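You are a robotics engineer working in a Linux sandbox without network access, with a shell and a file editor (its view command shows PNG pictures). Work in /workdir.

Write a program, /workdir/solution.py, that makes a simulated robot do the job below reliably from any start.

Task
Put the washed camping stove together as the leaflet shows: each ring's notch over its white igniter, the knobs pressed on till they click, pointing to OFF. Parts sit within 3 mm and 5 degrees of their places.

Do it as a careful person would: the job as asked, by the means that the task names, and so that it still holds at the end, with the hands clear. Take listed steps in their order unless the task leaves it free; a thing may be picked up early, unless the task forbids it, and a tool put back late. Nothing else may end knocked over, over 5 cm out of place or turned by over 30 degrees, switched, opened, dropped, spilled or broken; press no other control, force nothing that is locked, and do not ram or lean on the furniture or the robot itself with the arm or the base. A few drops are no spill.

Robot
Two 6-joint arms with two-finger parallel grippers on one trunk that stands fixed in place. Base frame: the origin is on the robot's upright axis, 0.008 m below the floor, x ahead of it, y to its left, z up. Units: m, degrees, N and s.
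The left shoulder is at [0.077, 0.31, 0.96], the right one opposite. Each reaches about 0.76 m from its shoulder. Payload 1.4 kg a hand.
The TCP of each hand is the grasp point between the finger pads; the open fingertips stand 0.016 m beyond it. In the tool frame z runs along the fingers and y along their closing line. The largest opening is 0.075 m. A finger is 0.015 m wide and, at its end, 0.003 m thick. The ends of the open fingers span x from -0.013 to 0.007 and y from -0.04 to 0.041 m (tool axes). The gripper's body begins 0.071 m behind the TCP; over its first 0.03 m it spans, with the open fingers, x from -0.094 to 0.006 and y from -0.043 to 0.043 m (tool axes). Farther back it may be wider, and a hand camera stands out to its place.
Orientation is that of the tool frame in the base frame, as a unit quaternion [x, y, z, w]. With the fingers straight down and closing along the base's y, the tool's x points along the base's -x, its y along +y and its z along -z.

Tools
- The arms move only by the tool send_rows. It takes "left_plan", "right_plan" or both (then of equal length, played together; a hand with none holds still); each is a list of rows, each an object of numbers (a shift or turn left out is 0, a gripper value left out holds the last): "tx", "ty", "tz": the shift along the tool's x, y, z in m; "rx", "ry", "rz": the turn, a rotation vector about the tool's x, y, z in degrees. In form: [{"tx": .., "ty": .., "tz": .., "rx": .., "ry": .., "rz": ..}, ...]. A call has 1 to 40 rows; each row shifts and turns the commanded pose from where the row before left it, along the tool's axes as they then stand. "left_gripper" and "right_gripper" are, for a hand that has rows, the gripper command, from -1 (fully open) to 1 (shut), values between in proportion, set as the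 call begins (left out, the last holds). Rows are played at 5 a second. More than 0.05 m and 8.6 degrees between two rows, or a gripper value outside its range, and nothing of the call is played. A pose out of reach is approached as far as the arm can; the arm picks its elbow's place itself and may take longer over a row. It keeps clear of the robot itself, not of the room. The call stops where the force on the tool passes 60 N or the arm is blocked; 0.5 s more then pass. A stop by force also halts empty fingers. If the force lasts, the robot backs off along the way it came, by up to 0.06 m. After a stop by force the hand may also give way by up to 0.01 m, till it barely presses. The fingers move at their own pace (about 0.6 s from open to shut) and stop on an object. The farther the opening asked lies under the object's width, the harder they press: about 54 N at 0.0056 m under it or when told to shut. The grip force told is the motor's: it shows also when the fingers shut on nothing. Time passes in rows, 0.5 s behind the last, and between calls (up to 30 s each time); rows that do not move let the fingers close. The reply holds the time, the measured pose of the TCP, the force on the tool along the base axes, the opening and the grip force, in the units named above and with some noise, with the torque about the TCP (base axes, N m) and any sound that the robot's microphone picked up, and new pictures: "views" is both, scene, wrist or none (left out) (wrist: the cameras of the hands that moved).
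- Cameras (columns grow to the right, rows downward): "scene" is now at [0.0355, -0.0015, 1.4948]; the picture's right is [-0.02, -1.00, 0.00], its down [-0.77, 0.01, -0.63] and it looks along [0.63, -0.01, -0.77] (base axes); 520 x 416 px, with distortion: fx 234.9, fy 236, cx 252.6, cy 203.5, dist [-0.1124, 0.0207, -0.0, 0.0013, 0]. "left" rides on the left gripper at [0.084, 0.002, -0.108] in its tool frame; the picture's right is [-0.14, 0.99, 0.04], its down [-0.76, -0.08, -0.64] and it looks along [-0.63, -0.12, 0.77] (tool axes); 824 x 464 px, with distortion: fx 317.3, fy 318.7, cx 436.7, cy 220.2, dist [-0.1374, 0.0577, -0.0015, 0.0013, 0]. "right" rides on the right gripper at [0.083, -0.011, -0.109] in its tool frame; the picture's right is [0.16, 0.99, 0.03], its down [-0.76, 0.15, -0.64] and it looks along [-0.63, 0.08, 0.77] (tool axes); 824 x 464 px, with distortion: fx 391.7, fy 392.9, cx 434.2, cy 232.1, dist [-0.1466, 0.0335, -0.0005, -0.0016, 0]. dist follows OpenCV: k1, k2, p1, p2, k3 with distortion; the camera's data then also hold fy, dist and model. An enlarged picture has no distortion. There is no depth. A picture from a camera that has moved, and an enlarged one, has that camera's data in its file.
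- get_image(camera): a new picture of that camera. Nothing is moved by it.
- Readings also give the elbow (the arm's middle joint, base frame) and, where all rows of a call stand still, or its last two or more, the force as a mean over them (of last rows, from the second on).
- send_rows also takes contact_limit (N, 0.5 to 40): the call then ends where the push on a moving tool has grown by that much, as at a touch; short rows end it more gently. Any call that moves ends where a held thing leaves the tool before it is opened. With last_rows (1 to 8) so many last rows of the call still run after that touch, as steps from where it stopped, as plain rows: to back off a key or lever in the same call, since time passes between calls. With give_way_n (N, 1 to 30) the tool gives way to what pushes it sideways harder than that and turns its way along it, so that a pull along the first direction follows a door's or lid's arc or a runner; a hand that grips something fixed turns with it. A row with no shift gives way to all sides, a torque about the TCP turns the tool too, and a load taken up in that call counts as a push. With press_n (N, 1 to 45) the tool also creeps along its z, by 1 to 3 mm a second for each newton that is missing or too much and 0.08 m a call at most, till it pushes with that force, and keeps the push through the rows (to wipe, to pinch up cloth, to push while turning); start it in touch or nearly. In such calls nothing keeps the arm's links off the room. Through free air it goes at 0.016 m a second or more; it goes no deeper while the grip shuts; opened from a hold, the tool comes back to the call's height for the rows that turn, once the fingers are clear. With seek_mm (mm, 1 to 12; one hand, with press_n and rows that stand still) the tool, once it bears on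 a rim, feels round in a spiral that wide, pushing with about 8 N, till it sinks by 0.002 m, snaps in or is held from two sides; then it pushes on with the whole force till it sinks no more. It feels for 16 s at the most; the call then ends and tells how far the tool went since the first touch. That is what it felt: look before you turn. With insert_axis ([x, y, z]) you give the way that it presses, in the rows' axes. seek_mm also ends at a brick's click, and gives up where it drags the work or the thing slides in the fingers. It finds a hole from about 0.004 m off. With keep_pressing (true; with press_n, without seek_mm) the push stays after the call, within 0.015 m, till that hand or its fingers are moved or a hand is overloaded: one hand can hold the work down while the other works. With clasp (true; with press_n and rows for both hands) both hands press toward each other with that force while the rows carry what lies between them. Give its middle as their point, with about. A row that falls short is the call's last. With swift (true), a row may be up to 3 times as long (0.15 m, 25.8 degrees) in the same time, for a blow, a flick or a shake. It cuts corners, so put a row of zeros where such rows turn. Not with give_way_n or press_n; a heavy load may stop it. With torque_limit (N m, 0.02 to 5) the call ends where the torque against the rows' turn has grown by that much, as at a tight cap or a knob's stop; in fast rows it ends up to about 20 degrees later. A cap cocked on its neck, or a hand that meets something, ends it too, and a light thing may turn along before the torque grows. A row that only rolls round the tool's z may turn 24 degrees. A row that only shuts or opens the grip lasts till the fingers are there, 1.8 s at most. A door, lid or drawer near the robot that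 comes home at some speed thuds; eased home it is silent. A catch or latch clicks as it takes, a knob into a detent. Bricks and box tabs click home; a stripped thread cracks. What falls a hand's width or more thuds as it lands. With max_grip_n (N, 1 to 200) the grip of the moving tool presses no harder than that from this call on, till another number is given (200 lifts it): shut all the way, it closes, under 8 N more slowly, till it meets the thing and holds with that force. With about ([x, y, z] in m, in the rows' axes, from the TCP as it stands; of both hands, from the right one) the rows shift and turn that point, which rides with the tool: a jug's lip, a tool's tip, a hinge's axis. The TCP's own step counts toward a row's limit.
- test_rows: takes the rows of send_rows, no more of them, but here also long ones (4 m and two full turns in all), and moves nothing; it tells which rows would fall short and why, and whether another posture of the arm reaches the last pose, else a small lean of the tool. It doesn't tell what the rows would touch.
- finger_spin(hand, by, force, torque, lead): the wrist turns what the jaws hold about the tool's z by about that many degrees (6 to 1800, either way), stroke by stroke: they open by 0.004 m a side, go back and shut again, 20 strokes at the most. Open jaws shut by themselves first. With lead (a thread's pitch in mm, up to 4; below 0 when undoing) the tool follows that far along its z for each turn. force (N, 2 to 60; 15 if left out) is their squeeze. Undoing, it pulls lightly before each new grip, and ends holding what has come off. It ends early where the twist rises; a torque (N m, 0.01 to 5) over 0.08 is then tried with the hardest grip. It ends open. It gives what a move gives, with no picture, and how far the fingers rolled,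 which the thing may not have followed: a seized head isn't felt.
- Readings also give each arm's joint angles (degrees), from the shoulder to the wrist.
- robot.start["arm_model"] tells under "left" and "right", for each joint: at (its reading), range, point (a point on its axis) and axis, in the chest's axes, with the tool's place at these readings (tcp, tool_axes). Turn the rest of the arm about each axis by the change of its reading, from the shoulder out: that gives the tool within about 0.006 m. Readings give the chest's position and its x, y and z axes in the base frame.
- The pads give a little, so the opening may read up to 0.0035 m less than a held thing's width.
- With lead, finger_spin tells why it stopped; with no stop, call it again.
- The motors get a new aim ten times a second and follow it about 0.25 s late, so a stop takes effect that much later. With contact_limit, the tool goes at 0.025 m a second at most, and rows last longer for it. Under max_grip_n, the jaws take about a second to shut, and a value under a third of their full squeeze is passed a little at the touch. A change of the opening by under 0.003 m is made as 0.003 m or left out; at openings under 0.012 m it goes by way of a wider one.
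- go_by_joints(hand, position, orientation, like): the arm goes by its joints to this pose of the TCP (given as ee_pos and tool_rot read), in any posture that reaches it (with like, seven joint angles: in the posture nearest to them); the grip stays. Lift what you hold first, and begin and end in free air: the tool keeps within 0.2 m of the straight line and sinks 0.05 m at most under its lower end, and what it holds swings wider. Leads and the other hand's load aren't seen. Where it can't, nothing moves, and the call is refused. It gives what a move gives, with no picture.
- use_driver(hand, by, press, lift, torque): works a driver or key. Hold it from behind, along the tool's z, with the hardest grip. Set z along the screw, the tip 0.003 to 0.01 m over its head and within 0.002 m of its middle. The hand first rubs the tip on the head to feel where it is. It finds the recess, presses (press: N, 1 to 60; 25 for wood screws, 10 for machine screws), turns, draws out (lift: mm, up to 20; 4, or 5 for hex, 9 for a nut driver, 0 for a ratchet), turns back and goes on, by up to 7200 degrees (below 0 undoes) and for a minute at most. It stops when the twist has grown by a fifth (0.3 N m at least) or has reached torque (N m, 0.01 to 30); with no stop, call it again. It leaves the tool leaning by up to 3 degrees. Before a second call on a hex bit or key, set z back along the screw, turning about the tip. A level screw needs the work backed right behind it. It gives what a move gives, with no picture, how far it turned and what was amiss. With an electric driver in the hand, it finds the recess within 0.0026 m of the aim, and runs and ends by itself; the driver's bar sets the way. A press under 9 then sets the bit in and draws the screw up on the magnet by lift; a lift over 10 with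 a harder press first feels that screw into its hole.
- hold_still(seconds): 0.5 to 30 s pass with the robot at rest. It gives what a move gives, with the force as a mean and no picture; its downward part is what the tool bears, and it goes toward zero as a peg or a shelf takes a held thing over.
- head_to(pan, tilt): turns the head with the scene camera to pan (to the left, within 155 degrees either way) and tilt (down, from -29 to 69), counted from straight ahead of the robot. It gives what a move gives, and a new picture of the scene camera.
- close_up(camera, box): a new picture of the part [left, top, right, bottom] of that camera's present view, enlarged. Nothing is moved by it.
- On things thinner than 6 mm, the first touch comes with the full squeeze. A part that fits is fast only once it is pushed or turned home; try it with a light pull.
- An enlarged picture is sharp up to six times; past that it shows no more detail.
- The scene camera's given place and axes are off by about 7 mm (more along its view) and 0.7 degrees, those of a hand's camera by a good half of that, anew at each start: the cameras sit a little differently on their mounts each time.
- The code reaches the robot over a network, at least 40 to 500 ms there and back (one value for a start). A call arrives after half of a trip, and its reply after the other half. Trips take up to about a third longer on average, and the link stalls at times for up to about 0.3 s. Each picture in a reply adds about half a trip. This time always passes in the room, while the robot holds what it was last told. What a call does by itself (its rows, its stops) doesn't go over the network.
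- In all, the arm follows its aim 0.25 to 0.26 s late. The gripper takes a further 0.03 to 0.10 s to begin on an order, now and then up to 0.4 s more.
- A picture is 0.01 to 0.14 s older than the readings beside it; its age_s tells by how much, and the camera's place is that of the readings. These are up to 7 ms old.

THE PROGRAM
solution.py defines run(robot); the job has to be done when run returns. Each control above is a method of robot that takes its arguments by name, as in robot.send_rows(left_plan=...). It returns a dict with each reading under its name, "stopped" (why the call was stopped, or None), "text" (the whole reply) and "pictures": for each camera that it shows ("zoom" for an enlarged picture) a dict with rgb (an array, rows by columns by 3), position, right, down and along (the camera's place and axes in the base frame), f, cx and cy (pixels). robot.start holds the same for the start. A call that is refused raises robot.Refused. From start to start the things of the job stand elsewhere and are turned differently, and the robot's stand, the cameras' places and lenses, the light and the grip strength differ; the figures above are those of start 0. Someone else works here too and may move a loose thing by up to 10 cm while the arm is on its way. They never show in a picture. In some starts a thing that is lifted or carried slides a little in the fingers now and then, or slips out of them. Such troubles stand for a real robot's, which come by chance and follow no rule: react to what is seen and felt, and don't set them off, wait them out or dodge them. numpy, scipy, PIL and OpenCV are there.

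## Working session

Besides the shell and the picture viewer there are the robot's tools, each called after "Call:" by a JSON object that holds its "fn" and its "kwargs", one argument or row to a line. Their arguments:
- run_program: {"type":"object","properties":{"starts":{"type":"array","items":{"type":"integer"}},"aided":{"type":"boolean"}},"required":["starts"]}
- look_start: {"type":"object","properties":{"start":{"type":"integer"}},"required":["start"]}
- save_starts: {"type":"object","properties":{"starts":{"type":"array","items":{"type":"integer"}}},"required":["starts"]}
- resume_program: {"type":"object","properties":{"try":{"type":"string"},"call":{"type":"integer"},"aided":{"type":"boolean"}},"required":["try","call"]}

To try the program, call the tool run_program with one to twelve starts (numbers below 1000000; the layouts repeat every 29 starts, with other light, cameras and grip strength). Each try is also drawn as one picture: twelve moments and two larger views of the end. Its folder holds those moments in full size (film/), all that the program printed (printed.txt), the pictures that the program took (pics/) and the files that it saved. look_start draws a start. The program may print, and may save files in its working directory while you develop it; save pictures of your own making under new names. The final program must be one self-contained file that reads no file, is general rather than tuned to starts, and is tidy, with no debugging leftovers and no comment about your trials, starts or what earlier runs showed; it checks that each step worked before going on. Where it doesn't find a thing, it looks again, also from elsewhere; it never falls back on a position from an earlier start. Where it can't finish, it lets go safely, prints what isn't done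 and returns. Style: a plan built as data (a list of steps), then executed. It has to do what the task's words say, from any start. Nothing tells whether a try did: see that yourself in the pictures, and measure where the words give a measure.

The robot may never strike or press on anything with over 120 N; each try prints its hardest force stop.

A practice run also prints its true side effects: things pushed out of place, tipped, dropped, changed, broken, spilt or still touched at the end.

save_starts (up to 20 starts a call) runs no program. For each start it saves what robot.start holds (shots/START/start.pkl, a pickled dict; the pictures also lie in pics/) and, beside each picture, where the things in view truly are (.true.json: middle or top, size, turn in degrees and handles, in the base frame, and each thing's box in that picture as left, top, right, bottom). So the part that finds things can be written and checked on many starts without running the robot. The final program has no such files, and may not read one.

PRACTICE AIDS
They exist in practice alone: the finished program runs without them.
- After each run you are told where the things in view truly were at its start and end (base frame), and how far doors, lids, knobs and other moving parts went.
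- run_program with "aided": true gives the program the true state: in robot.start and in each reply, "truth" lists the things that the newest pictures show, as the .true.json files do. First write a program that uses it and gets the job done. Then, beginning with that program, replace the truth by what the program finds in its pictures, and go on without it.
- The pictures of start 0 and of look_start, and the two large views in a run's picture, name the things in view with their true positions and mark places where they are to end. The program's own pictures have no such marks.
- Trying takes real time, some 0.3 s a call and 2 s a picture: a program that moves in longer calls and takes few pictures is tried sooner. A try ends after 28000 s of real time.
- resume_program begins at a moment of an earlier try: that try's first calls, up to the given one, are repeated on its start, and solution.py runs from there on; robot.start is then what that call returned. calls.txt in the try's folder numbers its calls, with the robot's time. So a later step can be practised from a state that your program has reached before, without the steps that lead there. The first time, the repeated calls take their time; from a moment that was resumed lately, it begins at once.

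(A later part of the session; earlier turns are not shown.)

```bash
cd /workdir && cat src/e_kinematics.py src/i_arm.py; cat dev/harness.py dev/ed.py dev/build.py dev/stub.py dev/tr.sh dev/sg.sh
```

```text
# ---------------------------------------------------------------- kinematics

SIDES = {"left": 1, "right": -1}
SHOULDER, SHOULDER_OUT = np.array([0.06, 0.3, 0.96]), 0.02
UPPER_ARM, FOREARM, FOREARM_BEND, WRIST_LINK = 0.264, np.hypot(0.245, 0.06), np.arctan2(0.06, 0.245), 0.074
WRIST = np.array([-0.044, 0.0, -0.1663])
JOINT_LIMITS = np.array([[-110, -80, 34, -86, -82, -113], [110, 110, 160, 86, 82, 113]]) * DEG
STIFFNESS = np.array([80, 80, 80, 10, 10, 10])    # of the joints, in N m a radian
BACKLASH = 0.11 * DEG    # of the shoulder's gear, either way
MOST_GIVE = 0.218        # a tool that stays much farther from its command counts as blocked
FINGERTIPS = np.array([0, 0, 0.015])
FLEX = 0.05              # of the links, as a share of the joints' give


def tool_pose(origin, yaw, lean):
    """Fingers pointing down, swung by lean toward the heading yaw, with a level closing line."""
    return upright(origin, yaw) @ frame(rotation((0, np.pi - lean, 0)))


class Posture:
    """An arm's joint angles, axes and pivots for any array of tool poses."""

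    def __init__(self, side, poses):
        self.poses = poses
        shoulder = SHOULDER * [1, side, 1]
        wrist = poses[..., :3, 3] + poses[..., :3, :3] @ WRIST
        out = unit((wrist - shoulder) * [1, 1, 0])
        across, fingers = np.cross(UP, out), poses[..., :3, 2]
        link = unit(fingers - dot(fingers, across)[..., None] * across)
        root, end = shoulder + SHOULDER_OUT * out, wrist - WRIST_LINK * link
        span = end - root
        bend = np.arccos(np.clip((dot(span, span) - UPPER_ARM ** 2 - FOREARM ** 2) / (2 * UPPER_ARM * FOREARM), -1, 1))
        lift = (np.arctan2(dot(span, out), span[..., 2])
                - np.arctan2(FOREARM * np.sin(bend), UPPER_ARM + FOREARM * np.cos(bend)))
        elbow = root + UPPER_ARM * (np.sin(lift)[..., None] * out + np.cos(lift)[..., None] * UP)
        self.angles = np.stack([
            np.arctan2(out[..., 1], out[..., 0]), lift, bend + FOREARM_BEND,
            wrapped(np.arctan2(dot(link, out), link[..., 2]) - lift - bend - FOREARM_BEND),
            np.arcsin(dot(fingers, across)),
            np.arctan2(dot(poses[..., :3, 0], across), dot(poses[..., :3, 1], across))], -1)
        self.axes = np.stack([UP + 0 * out, across, across, across, np.cross(link, across), fingers], -2)
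        self.pivots = np.stack([shoulder + 0 * out, root, elbow, end, wrist, wrist], -2)
        self.leeway = np.minimum(self.angles - JOINT_LIMITS[0], JOINT_LIMITS[1] - self.angles).min(-1)

    def straining(self, force, point=FINGERTIPS):
        """The commands under which the soft joints, in these postures, exert a force at a point of the tool."""
        levers = apply(self.poses, [point]) - self.pivots
        strains = dot(np.cross(levers, force), self.axes) / STIFFNESS
        moves = frame(rotation(self.axes * strains[..., None]), self.pivots) @ frame(origin=-self.pivots)
        return functools.reduce(np.matmul, np.moveaxis(moves, -3, 0)) @ self.poses

    def give(self, force):
        return norm((self.straining(force) - self.poses)[..., :3, 3], axis=-1)

    def error_terms(self):
        """How each unknown of a Calibration shifts and turns the tool: one row of six for each."""
        tcp, axes = self.poses[..., None, :3, 3], self.poses[..., :3, :3].swapaxes(-1, -2)
        eye = np.broadcast_to(np.eye(3), axes.shape)
        joints = np.concatenate([np.cross(self.axes, tcp - self.pivots), self.axes], -1)
        weight = self.pivots[..., 5:, :] + 0.06 * axes[..., 2:, :]
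        sag = -joints * np.cross(self.axes, weight - self.pivots)[..., 2:]
        base = np.block([[eye, 0 * eye], [np.cross(eye, tcp - self.pivots[..., :1, :]), eye]])
        tool = np.block([[axes, 0 * eye], [0 * eye, axes]])
        return np.concatenate([joints, base[..., :3, :], joints, sag, base, tool], -2)


class Calibration:
    """A Kalman filter for how far an arm's tool truly lies from its reading.

    Its unknowns are passing errors (joints, position) that fade as the arm moves on, and lasting
    ones: joint offsets, sag under gravity, and the mountings of the arm and of the tool.
    """

    SPREAD = np.r_[[0.001] * 6, [0.0006] * 3, [0.007] * 3, [0.04] * 3, [0.02] * 3, [0.12] * 3,
                   [0.012] * 3, [0.018] * 3, [0.0006] * 3, [0.003] * 3]
    PASSING = np.arange(len(SPREAD)) < 9

    def __init__(self, side):
        self.side = side
        self.errors = np.zeros(len(self.SPREAD))
        self.doubt = np.diag(self.SPREAD ** 2)
        self.measured_at, self.learnt = np.eye(4), (self.errors, self.doubt)

    def correction(self, readings):
        return self.errors @ Posture(self.side, readings).error_terms()

    def true_pose(self, reading):
        return nudged(reading, self.correction(reading))

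    def reading_for(self, poses):
        readings = poses
        for _ in range(3):
            readings = nudged(poses, -self.correction(readings))
        return readings

    def fade(self, reading):
        errors, doubt = self.learnt
        keep = np.where(self.PASSING, np.exp(-distance(self.measured_at, reading) / 0.15), 1)
        self.errors = errors * keep
        self.doubt = doubt * np.outer(keep, keep) + np.diag((1 - keep ** 2) * self.SPREAD ** 2)

    def learn(self, reading, seen, noise):
        """Take in one measured tool pose, an unlikely one as a passing error; returns how unlikely it was."""
        terms = Posture(self.side, reading).error_terms()
        miss = offset(reading, seen) - self.correction(reading)
        surprise = miss @ inv(terms.T @ self.doubt @ terms + noise) @ miss
        self.doubt = self.doubt + np.diag(self.PASSING * self.SPREAD ** 2) * max(surprise - 20, 0) / 10
        scatter = terms.T @ self.doubt @ terms + noise
        gain = self.doubt @ terms @ inv(scatter)
        self.errors = self.errors + gain @ miss
        self.doubt = self.doubt - gain @ scatter @ gain.T
        self.measured_at, self.learnt = reading, (self.errors, self.doubt)
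        return surprise
# ---------------------------------------------------------------- an arm

WIDEST = 0.075
BEARING = 8 * MM         # a tool that stays this far above its command is held up by more than friction


class Setback(Exception):
    """A step did not work out; the job looks again and has another go."""


class Arm:
    def __init__(self, robot, name):
        self.robot, self.name, self.side = robot, name, SIDES[name]
        self.calibration = Calibration(self.side)
        self.play = 0.0                  # of the shoulder's gear
        self.load = self.hold = None     # the part in the hand, and its pose in the tool frame
        self.weight = 0.0                # of that part
        self.sounds = []
        self.reading = self.command = self.read_pose(robot.start)
        self.told_mount = self.mount = inv(self.reading) @ View(robot.start["pictures"][name]).told
        self.rest = tool_pose((0.145, self.side * 0.535, 1.02), self.side * 70 * DEG, 12 * DEG)
        self.note(robot.start)

    def read_pose(self, reply):
        return frame(Rotation.from_quat(reply[f"{self.name}_tool_rot"]).as_matrix(), reply[f"{self.name}_ee_pos"])

    def note(self, reply):
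        self.track(self.read_pose(reply))
        self.width = reply[f"{self.name}_width"]
        self.force = np.array(reply[f"{self.name}_ft_force"])
        self.sounds += re.findall(r"\w+", str(reply.get("heard") or ""))

    def track(self, reading):
        before, after = Posture(self.side, np.array([self.reading, reading])).angles[:, 0]
        self.play = np.clip(self.play + before - after, -BACKLASH, BACKLASH)
        self.calibration.fade(reading)
        self.reading = reading

    @property
    def bent(self):
        """The reading, moved by what the motors can't feel: the play of the shoulder and the flex of the links."""
        swing = Posture(self.side, self.reading).error_terms()[0]
        return nudged(self.reading, self.play * swing - FLEX * offset(self.reading, self.command))

    @property
    def pose(self):
        return self.calibration.true_pose(self.bent)

    def leeway(self, poses):
        """How far the joints stay from their limits, both as they truly stand and as they are read."""
        return np.minimum(*Posture(self.side, np.array([poses, self.calibration.reading_for(poses)])).leeway)

    def send(self, commands, opening=None, pace=0.03, pause=0):
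        """Lead the commanded pose through the given ones, by at most `pace` a row."""
        rows = []
        for command in commands:
            step = offset(self.command, command)
            count = 1 + int(max(norm(step[:3]) / pace, norm(step[3:]) / (8 * DEG)))
            for _ in range(count):
                shift, turn = step.reshape(2, 3) / count @ self.command[:3, :3]
                rows.append(dict(zip(("tx", "ty", "tz", "rx", "ry", "rz"), [*shift.tolist(), *(turn / DEG).tolist()])))
                self.command = nudged(self.command, step / count)
        rows += [{}] * pause
        fingers = {} if opening is None else {f"{self.name}_gripper": float(max(1 - 2 * opening / WIDEST, -1))}
        for first in range(0, len(rows), 40):
            reply = self.robot.send_rows(**{f"{self.name}_plan": rows[first:first + 40]}, **fingers)
            self.note(reply)
            trace("send", self, len(rows), fingers, reply)  #DEV
            if reply["stopped"] or "out of reach" in reply["text"]:
                self.command = self.reading
                raise Setback(f"the {self.name} arm {reply['stopped'] or 'fell short'}")
        return reply

    def carrying(self, readings, relief=0.0):
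        """The commands that hold the tool at these readings under the weight of its load, less a relief."""
        if not self.load:
            return readings
        return Posture(self.side, readings).straining((self.weight - relief) * UP, self.hold[:3, 3])

    @property
    def lag(self):
        """How far the tool stays above the place where its command would hold it in free air."""
        return (self.carrying(self.reading) - self.command)[2, 3]

    def weigh(self, trust):
        """Correct the weight of a freely hanging load by how far the arm sags."""
        if self.load:
            give = (self.carrying(self.reading) - self.carrying(self.reading, 1.0))[2, 3]
            usual = WEIGHT[self.load.kind]
            self.weight = np.clip(self.weight - trust * self.lag / give, 0.3 * usual, 2.3 * usual)

    def follow(self, path, opening=None, pace=0.03):
        self.send(self.carrying(self.calibration.reading_for(np.array(path))), opening, pace, pause=1)

    def rise(self, height):
        self.follow([self.pose, raised(self.pose, height)], pace=0.01)

    def settle(self, goal, tolerance, tries=8):
        """Work the soft joints toward a pose till the tool is over it; its height matters less."""
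        for _ in range(tries):
            miss = offset(self.pose, goal)
            if norm(miss[:2]) < tolerance and abs(miss[2]) < 3 * MM and norm(miss[3:]) < 0.8 * DEG:
                break
            if distance(self.carrying(self.reading), self.command) > 0.04:
                raise Setback(f"something holds the {self.name} hand back")
            miss[2] = max(miss[2], -8 * MM) * (abs(miss[2]) > 2 * MM)
            self.send([nudged(self.command, miss)], pace=0.008)
            self.weigh(0.2)

    def lower(self, goal, stride):
        """Go down to a pose in strides, till the tool is there or bears on something; returns the height left."""
        miss = goal[:3, 3] - self.pose[:3, 3]
        for _ in range(20):
            if miss[2] > -0.8 * MM or self.lag > 2 * BEARING:
                break
            self.send([frame(origin=[*miss[:2], np.clip(miss[2], -stride, -2 * MM)]) @ self.command], pace=0.008)
            before, miss = miss, goal[:3, 3] - self.pose[:3, 3]
            trace("down", offset(goal, self.pose), self.lag)  #DEV
            if miss[2] - before[2] < 0.7 * MM and (self.lag > BEARING or self.force[2] > 4):
                break
        return -miss[2]

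    def press(self, force):
        """Push down on whatever the tool bears on, and a little outward if that spares the soft wrist."""
        posture = Posture(self.side, self.reading)
        outward = np.cross(posture.axes[1], UP)
        pushes = [share * force * (slant * outward - UP) for share in np.arange(1, 0, -0.02) for slant in (0, 0.05, 0.1, 0.15, 0.2)]
        self.send([posture.straining(next(push for push in pushes if posture.give(push) < MOST_GIVE))], pace=0.02)

    def rub(self, goal):
        """Circle over a pose with the load barely bearing, so that a part which rests on a rim drops in."""
        middle = frame(origin=(goal - self.pose)[:3, 3] * [1, 1, 0]) @ self.carrying(self.reading, 1.0)
        spiral = np.tile(level(circle(1, 8), 0), (3, 1)) * np.linspace(3 * MM, 7 * MM, 24)[:, None]
        self.send([middle, *frame(origin=spiral) @ middle, middle], pace=0.008)

    def drag(self, way):
        """Slide what the fingers hold along the table, pulling only as hard as it takes."""
        start, force, come = self.reading, 3.0, 0.0
        for _ in range(30):
            if come > norm(way) or force > 25:
                break
            posture = Posture(self.side, frame(origin=come * unit(way)) @ start)
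            self.send([posture.straining(force * unit(way))], pace=0.008)
            before, come = come, (self.reading - start)[:3, 3] @ unit(way)
            force += np.clip(1 - (come - before) / (3 * MM), -1, 1) * 1.5
            trace("drag", force, come)  #DEV
        self.press(0)

    def set_fingers(self, opening):
        return self.send([], opening, pause=1)

    def picture(self, box=None):
        view = take_picture(self.robot, self.name, box)
        self.track(view.told @ inv(self.told_mount))
        view.pose = self.pose @ self.mount
        return view

    def fingers(self):
        return finger_shape(round(self.width, 3)), self.pose

    def find_fingers(self):
        """Learn how the camera sits on its bracket from where it sees the open fingers."""
        view, (shape, tool) = self.picture(), self.fingers()
        _, start = match(view, shape, [tool], shifts(12 * MM, 1.5 * MM, view.pose[:3, :2].T), 1.5 * MM)[0]
        result = fit([view], shape, tool, [4 * MM] * 3 + [0.003] * 3, np.array([4, 3, 2, 1, 1]) * MM,
                     about=view.pose, start=start)
        trace("fingers", self.name, result, offset(self.mount, inv(result.pose) @ view.pose))  #DEV
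        if result.share > 0.6:
            self.mount = inv(result.pose) @ view.pose
        return result.share > 0.6
# exec'd after the sources: tracing, recording, replay
import traceback
TR=dict(out=None,truth={},n=0,job=None,moves=[],states={},looks=[],dir='.',pics=True,W=None)
def fmt(v):
    if isinstance(v,Fit): return f'[sh {v.share:.2f} q {v.quality:.2f} n {v.count}]'
    if isinstance(v,np.ndarray) and v.shape==(6,): return '('+' '.join(f'{x:.1f}' for x in show(v))+')'
    if isinstance(v,(float,np.floating)): return f'{v:.4g}'
    if isinstance(v,Arm): return v.name[0].upper()
    if isinstance(v,Leg): return f'{v.arm.name} lean {np.arccos(-v.grip.pose[2,2])/DEG:.0f} w {v.grip.width*1e3:.1f} open {v.grip.opening*1e3:.0f} head {np.arctan2(-v.grip.pose[0,1],v.grip.pose[1,1])/DEG:.0f} from {v.source[:2,3]} to {v.goal[:2,3]} last {v.last}'
    return str(v)
def say(*a): print(TR['n'],*map(fmt,a),file=TR['out'],flush=True)
def vs_truth(w,part,pose):
    if TR['W'] is None: return ''
    P=TR['W']@inv(w.stove)@pose;c=apply(P,[0,0,HEIGHT[part.kind]/2*w.mm])
    T=[t for t in TR['truth'] if t['name'].split()[-1]==part.kind]
    if not T: return ''
    t=min(T,key=lambda t:norm(t['centre']-c))
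    return f"truth-est {((t['centre']-c)*1e3).round(1)} yaw {wrapped(t['yaw']-yaw_of(P)/DEG,360/SYMMETRY[part.kind]) if part.kind!='cap' else 0:.1f} tilt {t['tilt']}/{tilt_of(P)/DEG:.1f}"
def snap(tag,view,items,screens):
    if TR['pics']: cv2.imwrite(f"{TR['dir']}/o{TR['n']:03d}_{tag}.jpg",overlay(view,items,screens=screens)[...,::-1])
def keep_state():
    j=TR['job'];strip=lambda o:{k:v for k,v in o.__dict__.items() if k not in('robot','views','details','arms','head')}
    TR['states'][TR['n']]=pickle.dumps((strip(j),strip(j.head),[strip(a) for a in j.arms],TR['W'],TR.get('s')))
def resumed_job(robot,at=None):
    d,n=at or open('/workdir/dev/resume.txt').read().split();S=pickle.load(open(glob.glob(f'/workdir/runs/{d}')[0]+'/states.pkl','rb'))
    a,b,c,TR['W'],TR['s']=pickle.loads(S[int(n)])
    def mk(C,d,**k): o=C.__new__(C);o.__dict__.update(d,**k);return o
    TR['job']=mk(Job,a,head=mk(Head,b,robot=robot,views=[],details=[]),arms=[mk(Arm,x,robot=robot) for x in c]);return TR['job']
def trace(tag,*a):
    if tag in('leg','survey','SETBACK','scale'): keep_state()
    if tag=='send':
        arm,n,opt,r=a;TR['moves'].append((TR['n'],arm.name,arm.command,arm.reading,str(arm.load),arm.force,list(opt)))
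        snd=[l for l in r['text'].splitlines() if 'sound' in l.lower() or 'hear' in l.lower()]
        say('  .',arm,n,'lag',offset(arm.reading,arm.command),'F',arm.force.round(0),'w',arm.width,opt or '',r['stopped'] or '',snd or '')
    elif tag=='stove':
        say(tag,*a[:3])
        if a[1].share<.8 or TR.get('all'): snap(tag,a[3][0],[(TR['job'].world.shape(),a[1].pose)],a[4])
    elif tag=='scale':
        say(tag,a[0].world.scale,TR.get('s'))
    elif tag=='survey':
        w=a[0].world
        for p in w.parts: say('  :',str(p),p.pose[:3,3],p.bay,vs_truth(w,p,p.pose))
        say('missing',[str(p) for p in a[0].missing])
    elif tag in('spot','hold'):
        job,arm,part,r,views=a;w=job.world
        say(tag,str(part),r,'moved',offset(part.pose if tag=='spot' else arm.pose@arm.hold,r.pose),vs_truth(w,part,r.pose))
        snap(tag,views[-1],[(w.shape(part),r.pose)],[arm.fingers()])
        TR['looks'].append(dict(n=TR['n'],tag=tag,kind=part.kind,size=part.size,view={k:v for k,v in views[-1].__dict__.items() if k not in('rgb','cache')},pose=r.pose,guess=part.pose,truth=TR['truth'],W=TR['W'],stove=w.stove,scale=w.scale,sizes=w.sizes,tool=arm.pose,width=arm.width,parts=[(p.kind,p.size,p.pose,p.bay) for p in w.parts if p is not part]))
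    else: say(tag,*a)
def heed(o):
    if o.get('truth'):
        TR['truth']=o['truth'];W,s=true_stove(o['truth'])
        if W is not None and TR['W'] is None: TR['W'],TR['s']=W,s
class Rec:
    def __init__(s,r): s.r=r;s.start=r.start;s.Refused=r.Refused;s.log=[('start',{},r.start)];heed(r.start)
    def __getattr__(s,n):
        def g(**k):
            TR['n']+=1;o=getattr(s.r,n)(**k);heed(o)
            s.log.append((n,k,{**o,'pictures':{c:{a:b for a,b in p.items() if a!='rgb'} for c,p in o.get('pictures',{}).items()}}));return o
        return g
def pic_files(d,log):
    fs=sorted(glob.glob(d+'/pics/*.png'),key=lambda f:int(os.path.basename(f).split('_')[0]));fs=[f for f in fs if not os.path.basename(f).startswith('000_')]
    idx=[i for i,l in enumerate(log) if i and l[2].get('pictures')]
    fs=fs[-len(idx):]
    return dict(zip(idx,fs))
class Replay:
    class Refused(Exception): pass
    def __init__(s,d,stop=10**9):
        s.d=d;s.log=pickle.load(open(d+'/log.pkl','rb'));s.start=s.log[0][2];s.stop=stop;heed(s.start)
        s.files=pic_files(d,s.log)
    def __getattr__(s,n):
        def g(**k):
            i=TR['n']+1;L=s.log
            if i>=min(len(L),s.stop): raise KeyboardInterrupt(f'replay ends at {i} {n}')
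            sc=lambda j:0<j<len(L) and L[j][0]=='close_up' and L[j][1]['camera']=='scene'
            if n=='close_up' and k['camera']=='scene':
                lo=hi=i if sc(i) else i-1
                while sc(lo-1): lo-=1
                while sc(hi+1): hi+=1
                i=min(range(lo,hi+1),key=lambda j:norm(np.subtract(L[j][1]['box'],k['box'])));TR['n']=max(TR['n'],i)
            else:
                while sc(i): i+=1
                if n=='send_rows' and L[i][0]!=n: i-=1
                while n!='send_rows' and L[i][0]=='send_rows': i+=1
                if L[i][0]!=n: raise KeyboardInterrupt(f'replay ends at {i} {n}')
                TR['n']=i
            o=s.log[i][2];heed(o)
            return {**o,'pictures':{c:{**p,'rgb':np.array(PIL.Image.open(s.files[i]).convert('RGB'))} for c,p in o['pictures'].items()}}
        return g
_init=Job.__init__
def _keep(s,r):
    if r.start['time_s']>0: s.__dict__=resumed_job(r).__dict__
    else: _init(s,r)
    TR['job']=s
Job.__init__=_keep
def dev_run(robot,main=None):
    r=Rec(robot);TR['out']=open('trace.txt','w');t=time.process_time()
    try: (main or run)(r)
    except Exception: e=traceback.format_exc();say(e);print(e[-300:])
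    pickle.dump(r.log,open('log.pkl','wb'));pickle.dump(TR['moves'],open('moves.pkl','wb'));pickle.dump(TR['looks'],open('looks.pkl','wb'));pickle.dump(TR['states'],open('states.pkl','wb'));print('cpu',round(time.process_time()-t))

def looks(pattern,want=lambda l:True):
    for d in sorted(glob.glob(f'/workdir/runs/{pattern}*')):
        if not os.path.exists(d+'/looks.pkl'): continue
        F=pic_files(d,pickle.load(open(d+'/log.pkl','rb')))
        for l in pickle.load(open(d+'/looks.pkl','rb')):
            if want(l):
                v=View.__new__(View);v.__dict__=dict(l['view'],rgb=np.array(PIL.Image.open(F[l['n']]).convert('RGB')),cache={});l['view']=v;l['run']=os.path.basename(d)
                l['world']=World(l['stove'],l['scale'],l['sizes'],[Part(*p) for p in l['parts']]);l['part']=Part(l['kind'],l['size'],l['guess']);l['fingers']=(finger_shape(round(l['width'],3)),l['tool'])
                yield l

def state(run,n=None):
    S=pickle.load(open(glob.glob(f'/workdir/runs/{run}')[0]+'/states.pkl','rb'));n=sorted(S)[1] if n is None else n
    return resumed_job(None,(run,n))
import builtins
def print(*a,**k):
    if 'file' in k or not TR['out'] or not any(str(a[0]).startswith(s.name) for s in PLAN): builtins.print(*a,**k)
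def crop_look(l,pose=None,w=170,h=110):
    v=l['view'];pose=l['pose'] if pose is None else pose
    im=overlay(v,[(l['world'].shape(l['part']),pose)],screens=[l['fingers']]);c=np.clip(v.project(l['guess'][:3,3]).astype(int),[w,h],v.size-[w,h])
    im=cv2.resize(im,(2*w,2*h),interpolation=cv2.INTER_AREA) if v.focal[0]>500 or l['kind']=='support' else im[c[1]-h:c[1]+h,c[0]-w:c[0]+w].copy()
    cv2.putText(im,f"{l['run'][9:]}/{l['n']}",(2,14),0,.5,(0,0,255));return im
def head_look(run,n,job):
    """the head look that ended at or before call n"""
    d=glob.glob(f'/workdir/runs/{run}')[0];L=pickle.load(open(d+'/log.pkl','rb'));F=pic_files(d,L)
    i=max(k for k in range(n+1) if L[k][0]=='get_image' and L[k][1]['camera']=='scene');V=[]
    while i<len(L) and (not V or L[i][0]=='close_up'):
        p=list(L[i][2]['pictures'].values())[0];v=View({**p,'rgb':np.array(PIL.Image.open(F[i]).convert('RGB'))});v.pose=v.told@job.head.tilt_error;V.append(v);i+=1
    k=Look.__new__(Look);k.whole,k.tiles,k.details=V[0],V[1:4],V[4:];k.truth=next((L[q][2]['truth'] for q in range(i-len(V),-1,-1) if len(L[q][2].get('truth') or [])>=13),None)
    k.enlarged=lambda px,z:k.tiles[int(np.clip(px[0]//174,0,2))];return k
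def sub(f,a,b):
    f=_f(f);s=open(f).read();assert s.count(a)==1,(f,a,s.count(a));open(f,'w').write(s.replace(a,b))
def block(f,start,end,new):
    f=_f(f);s=open(f).read();i=s.index(start);j=s.index(end,i) if end else len(s);open(f,'w').write(s[:i]+new+s[j:])
def _f(f):
    import glob;return glob.glob(f'/workdir/src/{f}_*.py')[0] if len(f)==1 else f
import glob,re,sys
parts=[open('/workdir/src/_doc.txt').read().strip()]
for f in sorted(glob.glob('/workdir/src/[a-z]_*.py')):
    parts.append(''.join(l for l in open(f) if not l.rstrip().endswith('#DEV')).strip())
src=parts[0]+'\n\n'+'\n\n\n'.join(parts[1:])+'\n'
assert 'trace' not in src
compile(src,'s','exec')
open(sys.argv[1] if len(sys.argv)>1 else '/workdir/solution.py','w').write(src);print(len(src.splitlines()),'lines, longest',max(map(len,src.splitlines())))
import sys; sys.path.insert(0,'/workdir/dev')
import lib
def run(robot): lib.dev_run(robot)
#!/bin/bash
# usage: tr.sh runglob pattern
for d in /workdir/runs/$1*; do echo "== $(basename $d)"; grep -E "${2:-^[0-9]+ (leg|seated|SETBACK|seek|press|notch|scale|Trace)}" $d/trace.txt | cut -c1-${3:-170}; done
#!/bin/bash
# sg.sh run from to [exclude regex] [width]
awk -v a=$2 -v b=$3 '$1>=a && $1<=b' /workdir/runs/$1/trace.txt | grep -vE "${4:-  [.:] |still|surprise|down|follow|missing \[\]}" | cut -c1-${5:-140}
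```

```bash
cd /workdir && grep -n "def find_parts" -A28 dev/src_035/h_survey.py; cat dev/t3.py dev/t2.py dev/t1.py dev/lib.py dev/p3.py dev/pp.sh; ls runs | tr '\n' ' '
```

```text
190:def find_parts(look, world, wanted, screens=()):
191-    """Move those of the wanted parts that a look shows into the world, the plainest kinds first."""
192-    for part in sorted(wanted, key=lambda part: list(OUTLINES).index(part.kind)):
193-        for place in likely_places(look.views, world, part):
194-            result = examine(world, look.detail(place[:3, 3], 1.9 * part.radius * world.mm), part, place, 10 * MM,
195-                             EVERY_YAW, screens=screens)
196-            trace("lead", str(part), place[:3, 3], result)  #DEV
197-            if result.quality > CONVINCING:
198-                part.pose = result.pose
199-                wanted.remove(part)
200-                world.parts.append(part)
201-                break
from t1 import *
import re
def head_caps():
    if os.path.exists('caps.pkl'): return pickle.load(open('caps.pkl','rb'))
    out=[]
    for d in sorted(glob.glob('/workdir/runs/02[56]*')+glob.glob('/workdir/runs/035*')):
        S=pickle.load(open(d+'/states.pkl','rb'));L=pickle.load(open(d+'/log.pkl','rb'));F=pic_files(d,L)
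        for m in re.finditer(r'(?m)^(\d+) lead (\w+) cap .* q (0\.[6-9]\d)',open(d+'/trace.txt').read()):
            n=int(m[1]);k=[k for k in S if k>=n]
            if not k or float(m[3])<.63 or L[n][1].get('camera')!='scene': continue
            j=state(os.path.basename(d),min(k));w=j.world;P=[p for p in w.parts if str(p)==m[2]+' cap']
            if not P: continue
            for i in range(n,n-12,-1):
                if i not in F: break
                p=list(L[i][2]['pictures'].values())[0];v=View({**p,'rgb':np.array(PIL.Image.open(F[i]).convert('RGB'))});v.pose=v.told@j.head.tilt_error
                c=P[0].pose[:3,3]
                if v.holds(v.project(c),.035/v.pixel_size(c)): out.append((d[-11:]+f'/{n}',w,P[0],v));break
    for w,look,d,T,W in data():
        if 'cap' in d['t']['name']:
            p=Part('cap','large');w.parts=[q for q in w.parts if str(q)!='large cap'];p.pose=examine(w,d['head'],p,upright([*d['c'][:2],w.table]),.01).pose;out.append(('FLIP',w,p,d['head']))
    pickle.dump(out,open('caps.pkl','wb'));return out
if __name__=='__main__':
  R=[]
  for name,w,p,v in head_caps():
    sh=w.shape(p).untoned();scr=w.screens(p)
    P=[p.pose,p.pose@frame(rotation((0,np.pi,0)),(0,0,14.2*w.mm))]
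    a,b=[fit([v],sh,q,[2*MM,2*MM,.3*MM,.01,.01,1e-5],FINE[1:],scr) for q in P]
    la,lb=a.count/a.share,b.count/b.share
    R.append(((b.quality*lb-a.quality*la)/(lb-la),name,str(p),fmt(a),fmt(b),round(v.pixel_size(p.pose[:3,3])*1e3,2)))
  R.sort(reverse=True);print(len(R))
  for r in R[:9]+R[-2:]: print(f'{r[0]:.2f}',*r[1:])
from t1 import *
def rims(part):
    r=part.radius
    P={'ring':[(r/2,0),(r,11),(r,25)],'cap':[(r-11.2,0),(r,5),(r,9.2),(0.6*r,10.8)],'knob':[(r,0),(r,10),(6,25)],'support':[(r,0)]}[part.kind]
    return np.vstack([level(part.outline*a/r,z) for a,z in P])
def grounded(w,part,poses,place):
    mid=poses[...,:3,2]*HEIGHT[part.kind]/2*w.mm
    P=frame(poses[...,:3,:3],place-mid)
    return raised(P,place[2]-apply(P,rims(part)*w.mm)[...,2].min(-1))
def lies(kind):
    most,step,spins={'ring':(180,15,[0]),'cap':(180,15,[0]),'knob':(180,18,range(0,180,30)),'support':(40,8,range(0,90,8))}[kind]
    A=[(az,t,s-az*(t<45)) for t in range(0,most+1,step) for az in np.linspace(0,360,1+int(360/step*np.sin(t*DEG)),endpoint=False) for s in spins]
    return frame(Rotation.from_euler('ZYZ',A,degrees=True).as_matrix())
def tumbled(w,view,part,place,screens=(),top=12):
    shape=w.shape(part).untoned()
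    M=match(view,shape,grounded(w,part,lies(part.kind),place),shifts(14*MM,2*MM),0.9*MM,screens)
    F=[fit([view],shape,p,[5*MM,5*MM,3*MM,.3,.3,.3],np.array([4,3,2,1.2,.8])*MM,screens,about=frame(origin=apply(p,(0,0,HEIGHT[part.kind]/2*w.mm)))) for _,p in M[:top]]
    return sorted(F,key=lambda f:-f.quality),M
if __name__=='__main__':
  ims=[]
  for w,look,d,T,W in data():
    n=d['t']['name'].split();part=Part(n[-1],n[0] if 'burner' in n else '')
    if d['t']['tilt']==146 or d['t']['yaw']==173: continue
    row=[]
    for v in [d['head']]+[h[0] for h in d['hand']]:
        t=time.time();F,M=tumbled(w,v,part,np.r_[d['c'][:2]+[.004,-.003],w.table]);f=F[0]
        print(str(part),d['t']['tilt'],'|',' '.join(f'{g.quality:.2f}/{tilt_of(g.pose)/DEG:.0f}' for g in F[:8]),'az',round(np.arctan2(f.pose[1,2],f.pose[0,2])/DEG),((apply(f.pose,(0,0,HEIGHT[part.kind]/2*w.mm))-d['c'])*1e3).round(1),f'{M[0][0]:.2f} {time.time()-t:.1f}s')
        row.append(crop(v,d['c'],im=overlay(v,[(w.shape(part).untoned(),f.pose)]),n=190))
    ims.append(row)
  mont([r[i] for i in range(3) for r in ims],'/workdir/v/a.png',len(ims))
from lib import *
def crop(v,c,r=.04,im=None,n=150):
    p=v.project(c);k=int(2*r/v.pixel_size(c));return cv2.resize(cv2.getRectSubPix(v.rgb if im is None else im,(k,k),tuple(map(float,p))),(n,n),interpolation=cv2.INTER_AREA if k>n else cv2.INTER_CUBIC)
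def data():
    for f in sorted(glob.glob('/workdir/runs/*/tumbled.pkl')):
        w,look,D,T,W=pickle.load(open(f,'rb'))
        for d in D: yield w,look,d,T,W
if __name__=='__main__':
    R=[[crop(v,d['c']) for v in [d['head']]+[h[0] for h in d['hand']]] for w,look,d,T,W in data()];print([(d['t']['name'],d['t']['tilt']) for _,_,d,_,_ in data()])
    mont([r[i] for i in range(3) for r in R],'/workdir/v/a.png',len(R))
import os;os.environ.setdefault("OPENBLAS_NUM_THREADS","1")
import glob,pickle,time,sys,os
sys.path.insert(0,'/workdir/dev')
for _f in sorted(glob.glob('/workdir/src/[a-z]_*.py')): exec(compile(open(_f).read(),_f,'exec'))
from mont import mont
np.set_printoptions(precision=2,suppress=True,linewidth=170)
def show(d): return np.r_[d[:3]*1000,d[3:]/DEG].round(2)
def overlay(view,items,k=1,screens=(),im=None):
    if im is None: im=cv2.resize(view.rgb,None,fx=k,fy=k,interpolation=cv2.INTER_CUBIC).copy()
    for shape,pose,*col in items:
        p,r=visible_edges(shape,pose,view.eye,[s for s in screens if s[0] is not shape])
        a=view.project(apply(pose,p-r*.3));b=view.project(apply(pose,p+r*.3))
        for u,v in zip(a,b):
            if abs(np.r_[u,v]).max()<3000: cv2.line(im,tuple(((u+.5)*k*16-8).astype(int)),tuple(((v+.5)*k*16-8).astype(int)),col[0] if col else (0,255,0),1,cv2.LINE_AA,4)
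    return im
def true_stove(things):
    t=[t for t in things if 'stove'==t['name'].split()[-1]]
    if not t: return None,None
    t=t[0];s=max(t['size'][:2])/.48;z=t['centre'][2]-t['size'][2]/2
    return upright([*t['centre'][:2],z],t['yaw']*DEG)@frame(origin=np.array([0,-.011,.0582])*s),s
import json,PIL.Image
def load_pic(f):
    p=json.load(open(f[:-4]+'.json'));p={k:(np.array(v) if isinstance(v,list) else v) for k,v in p.items()};p['rgb']=np.array(PIL.Image.open(f).convert('RGB'));return p
def true_parts(things):
    return [Part(t['name'].split()[-1],t['name'].split()[0] if 'burner' in t['name'] else '',upright([*t['centre'][:2],t['foot_top_z'][0]],t['yaw']*DEG)) for t in things if t['name'].split()[-1] in KINDS]
exec(compile(open('/workdir/dev/harness.py').read(),'/workdir/dev/harness.py','exec'))
# offline job at planning level: p3.py seeds move
from lib import *
import lib,copy
L=pickle.load(open('/workdir/dev/layouts.pkl','rb'));S=pickle.load(open('/workdir/shots/0/start.pkl','rb'))
def _tr(tag,*a):
    if tag=='margin' and a[0]<.0029: TR['job'].o+=f'(m{a[0]*1e3:.0f})'
lib.trace=_tr
class Rb: start=S
class J(Job):
    def take(s,g): s.o+=('*'+g.part.kind[0] if g.part is not s.cur else '')+g.arm.name[0].upper()+str(round(g.grip.lean/DEG))+('t' if g.grip.opening-g.grip.width<.008 else '')+(f'r{g.grip.lever/s.world.mm:.0f}' if g.grip.lever>.036 else '')+('~' if norm(g.source[:3,3]-g.part.pose[:3,3])>.001 else '')
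    def stand(s,g): g.part.pose=g.goal;s.o+='^'*int(not g.last and g.goal[2,3]>s.world.table+.02)
    def fit_part(s,p): s.cur=p;s.o+=' '+p.kind[0]+str(s.world.bay_for(p));Job.fit_part(s,p)
def make(seed,move,scale=None):
    rng=np.random.default_rng(seed);W,P,sc=copy.deepcopy(L[seed%29])
    while seed>=1000:
        W2=upright([rng.uniform(.51,.68),rng.uniform(-.08,.29),W[2,3]],rng.uniform(-103,-76)*DEG);Q=[W2@inv(W)@p.pose for p in P]
        if all(.2<min(norm(q[:2,3]-[.077,y]) for y in(.31,-.31))<(.735 if p.kind=='support' else .64) and q[0,3]>.26 for p,q in zip(P,Q)):
            W=W2
            for p,q in zip(P,Q): p.pose=q
            break
    j=J(Rb);j.missing=[];w=j.world=World(raised(W,.0582*sc),sc,('medium','small','large'),P);j.stove_home=w.stove;j.o=''
    for a in j.arms: a.calibration.errors=rng.normal(size=33)*Calibration.SPREAD*.6
    for p in P:
        if p.kind!='support': p.pose=spun(p.pose,rng.uniform(0,360))
    w.extent=np.vstack([apply(W,level(rectangle(-240,240,-120,120)*w.mm,0))]+[apply(p.pose,level(p.outline*w.mm,0)) for p in w.parts])
    while move:
        p=P[rng.integers(12)];a=rng.uniform(0,7);Q=frame(origin=rng.uniform(.04,.1)*np.array([np.cos(a),np.sin(a),0]))@p.pose
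        if w.gaps(apply(Q,level(np.r_[p.outline,p.outline/2],3)*w.mm),p).min()>.005: p.pose=Q;j.o+=f'[{p}]';break
    if not j.is_in_reach(): d=j.overreach()[2];w.move_stove(frame(origin=d)@w.stove);j.o+=f'draw{norm(d)*1e3:.0f}'
    for p in P:
        while 'draw' in j.o and replace(w,parts=[]).gaps(apply(p.pose,level(p.outline,15)*w.mm)).min()<.003: p.pose=frame(origin=unit(d)*.001)@p.pose
    return j
def play(j):
    for kind in KINDS:
        for i in range(3):
            try:
                while j.world.loose(kind): j.fit_next(kind)
                break
            except Setback: j.o+='!'
        else:
            for p in j.world.loose(kind):
                j.o+=f' FAIL({p} {p.pose[:2,3]})'
                if os.environ.get('WHY'): import why;why.why(j,p,j.world.bay_for(p))
                b=j.world.bay_for(p);p.pose,p.bay=j.world.seat(kind,b),b
if __name__=='__main__':
  for seed in eval(sys.argv[1]):
    if seed%29 not in L: continue
    t=time.time();j=make(seed,int(sys.argv[2]),float(sys.argv[3]) if len(sys.argv)>3 else None);play(j)
    W=j.o.split();print(seed,seed%29,'%.2f'%j.world.scale,*[x for x in W if not re.fullmatch(r'[a-z]\d([LR]-?\d+){1,2}',x) or re.search('6[05]',x)],f'legs {len(re.findall("[LR]-?[0-9]",j.o))}',round(time.time()-t),flush=True)
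#!/bin/bash
cd /workdir/dev; python p3.py "range($1,$2,2)" $3 $4 > /tmp/a & python p3.py "range($1+1,$2,2)" $3 $4 >/tmp/b; wait; sort -n /tmp/a /tmp/b | grep -E "${5:-.}"
002_start1 004_start3 006_start3 007_start25 008_start25 009_start25 010_start25 011_start0 011_start11 011_start6 011_start9 012_start0 012_start1 012_start10 012_start17 012_start2 012_start21 012_start24 012_start3 012_start4 012_start5 012_start7 012_start8 013_start25 014_start25 015_start25 016_start25 017_start0 017_start21 017_start24 017_start3 018_start6 019_start21 019_start3 020_start0 020_start10 020_start21 020_start24 020_start27 020_start3 022_start0 022_start1 022_start21 022_start24 022_start27 022_start3 023_start0 024_start0 025_start2 025_start21 025_start3 025_start4 025_start5 025_start6 026_start11 026_start12 026_start13 026_start14 026_start5 026_start7 026_start8 026_start9 027_start5 028_start15 028_start16 028_start18 029_start15 030_start16 031_start18 032_start15 033_start16 034_start15 035_start0 035_start16 035_start17 035_start18 035_start19 035_start20 035_start3 035_start5 
```

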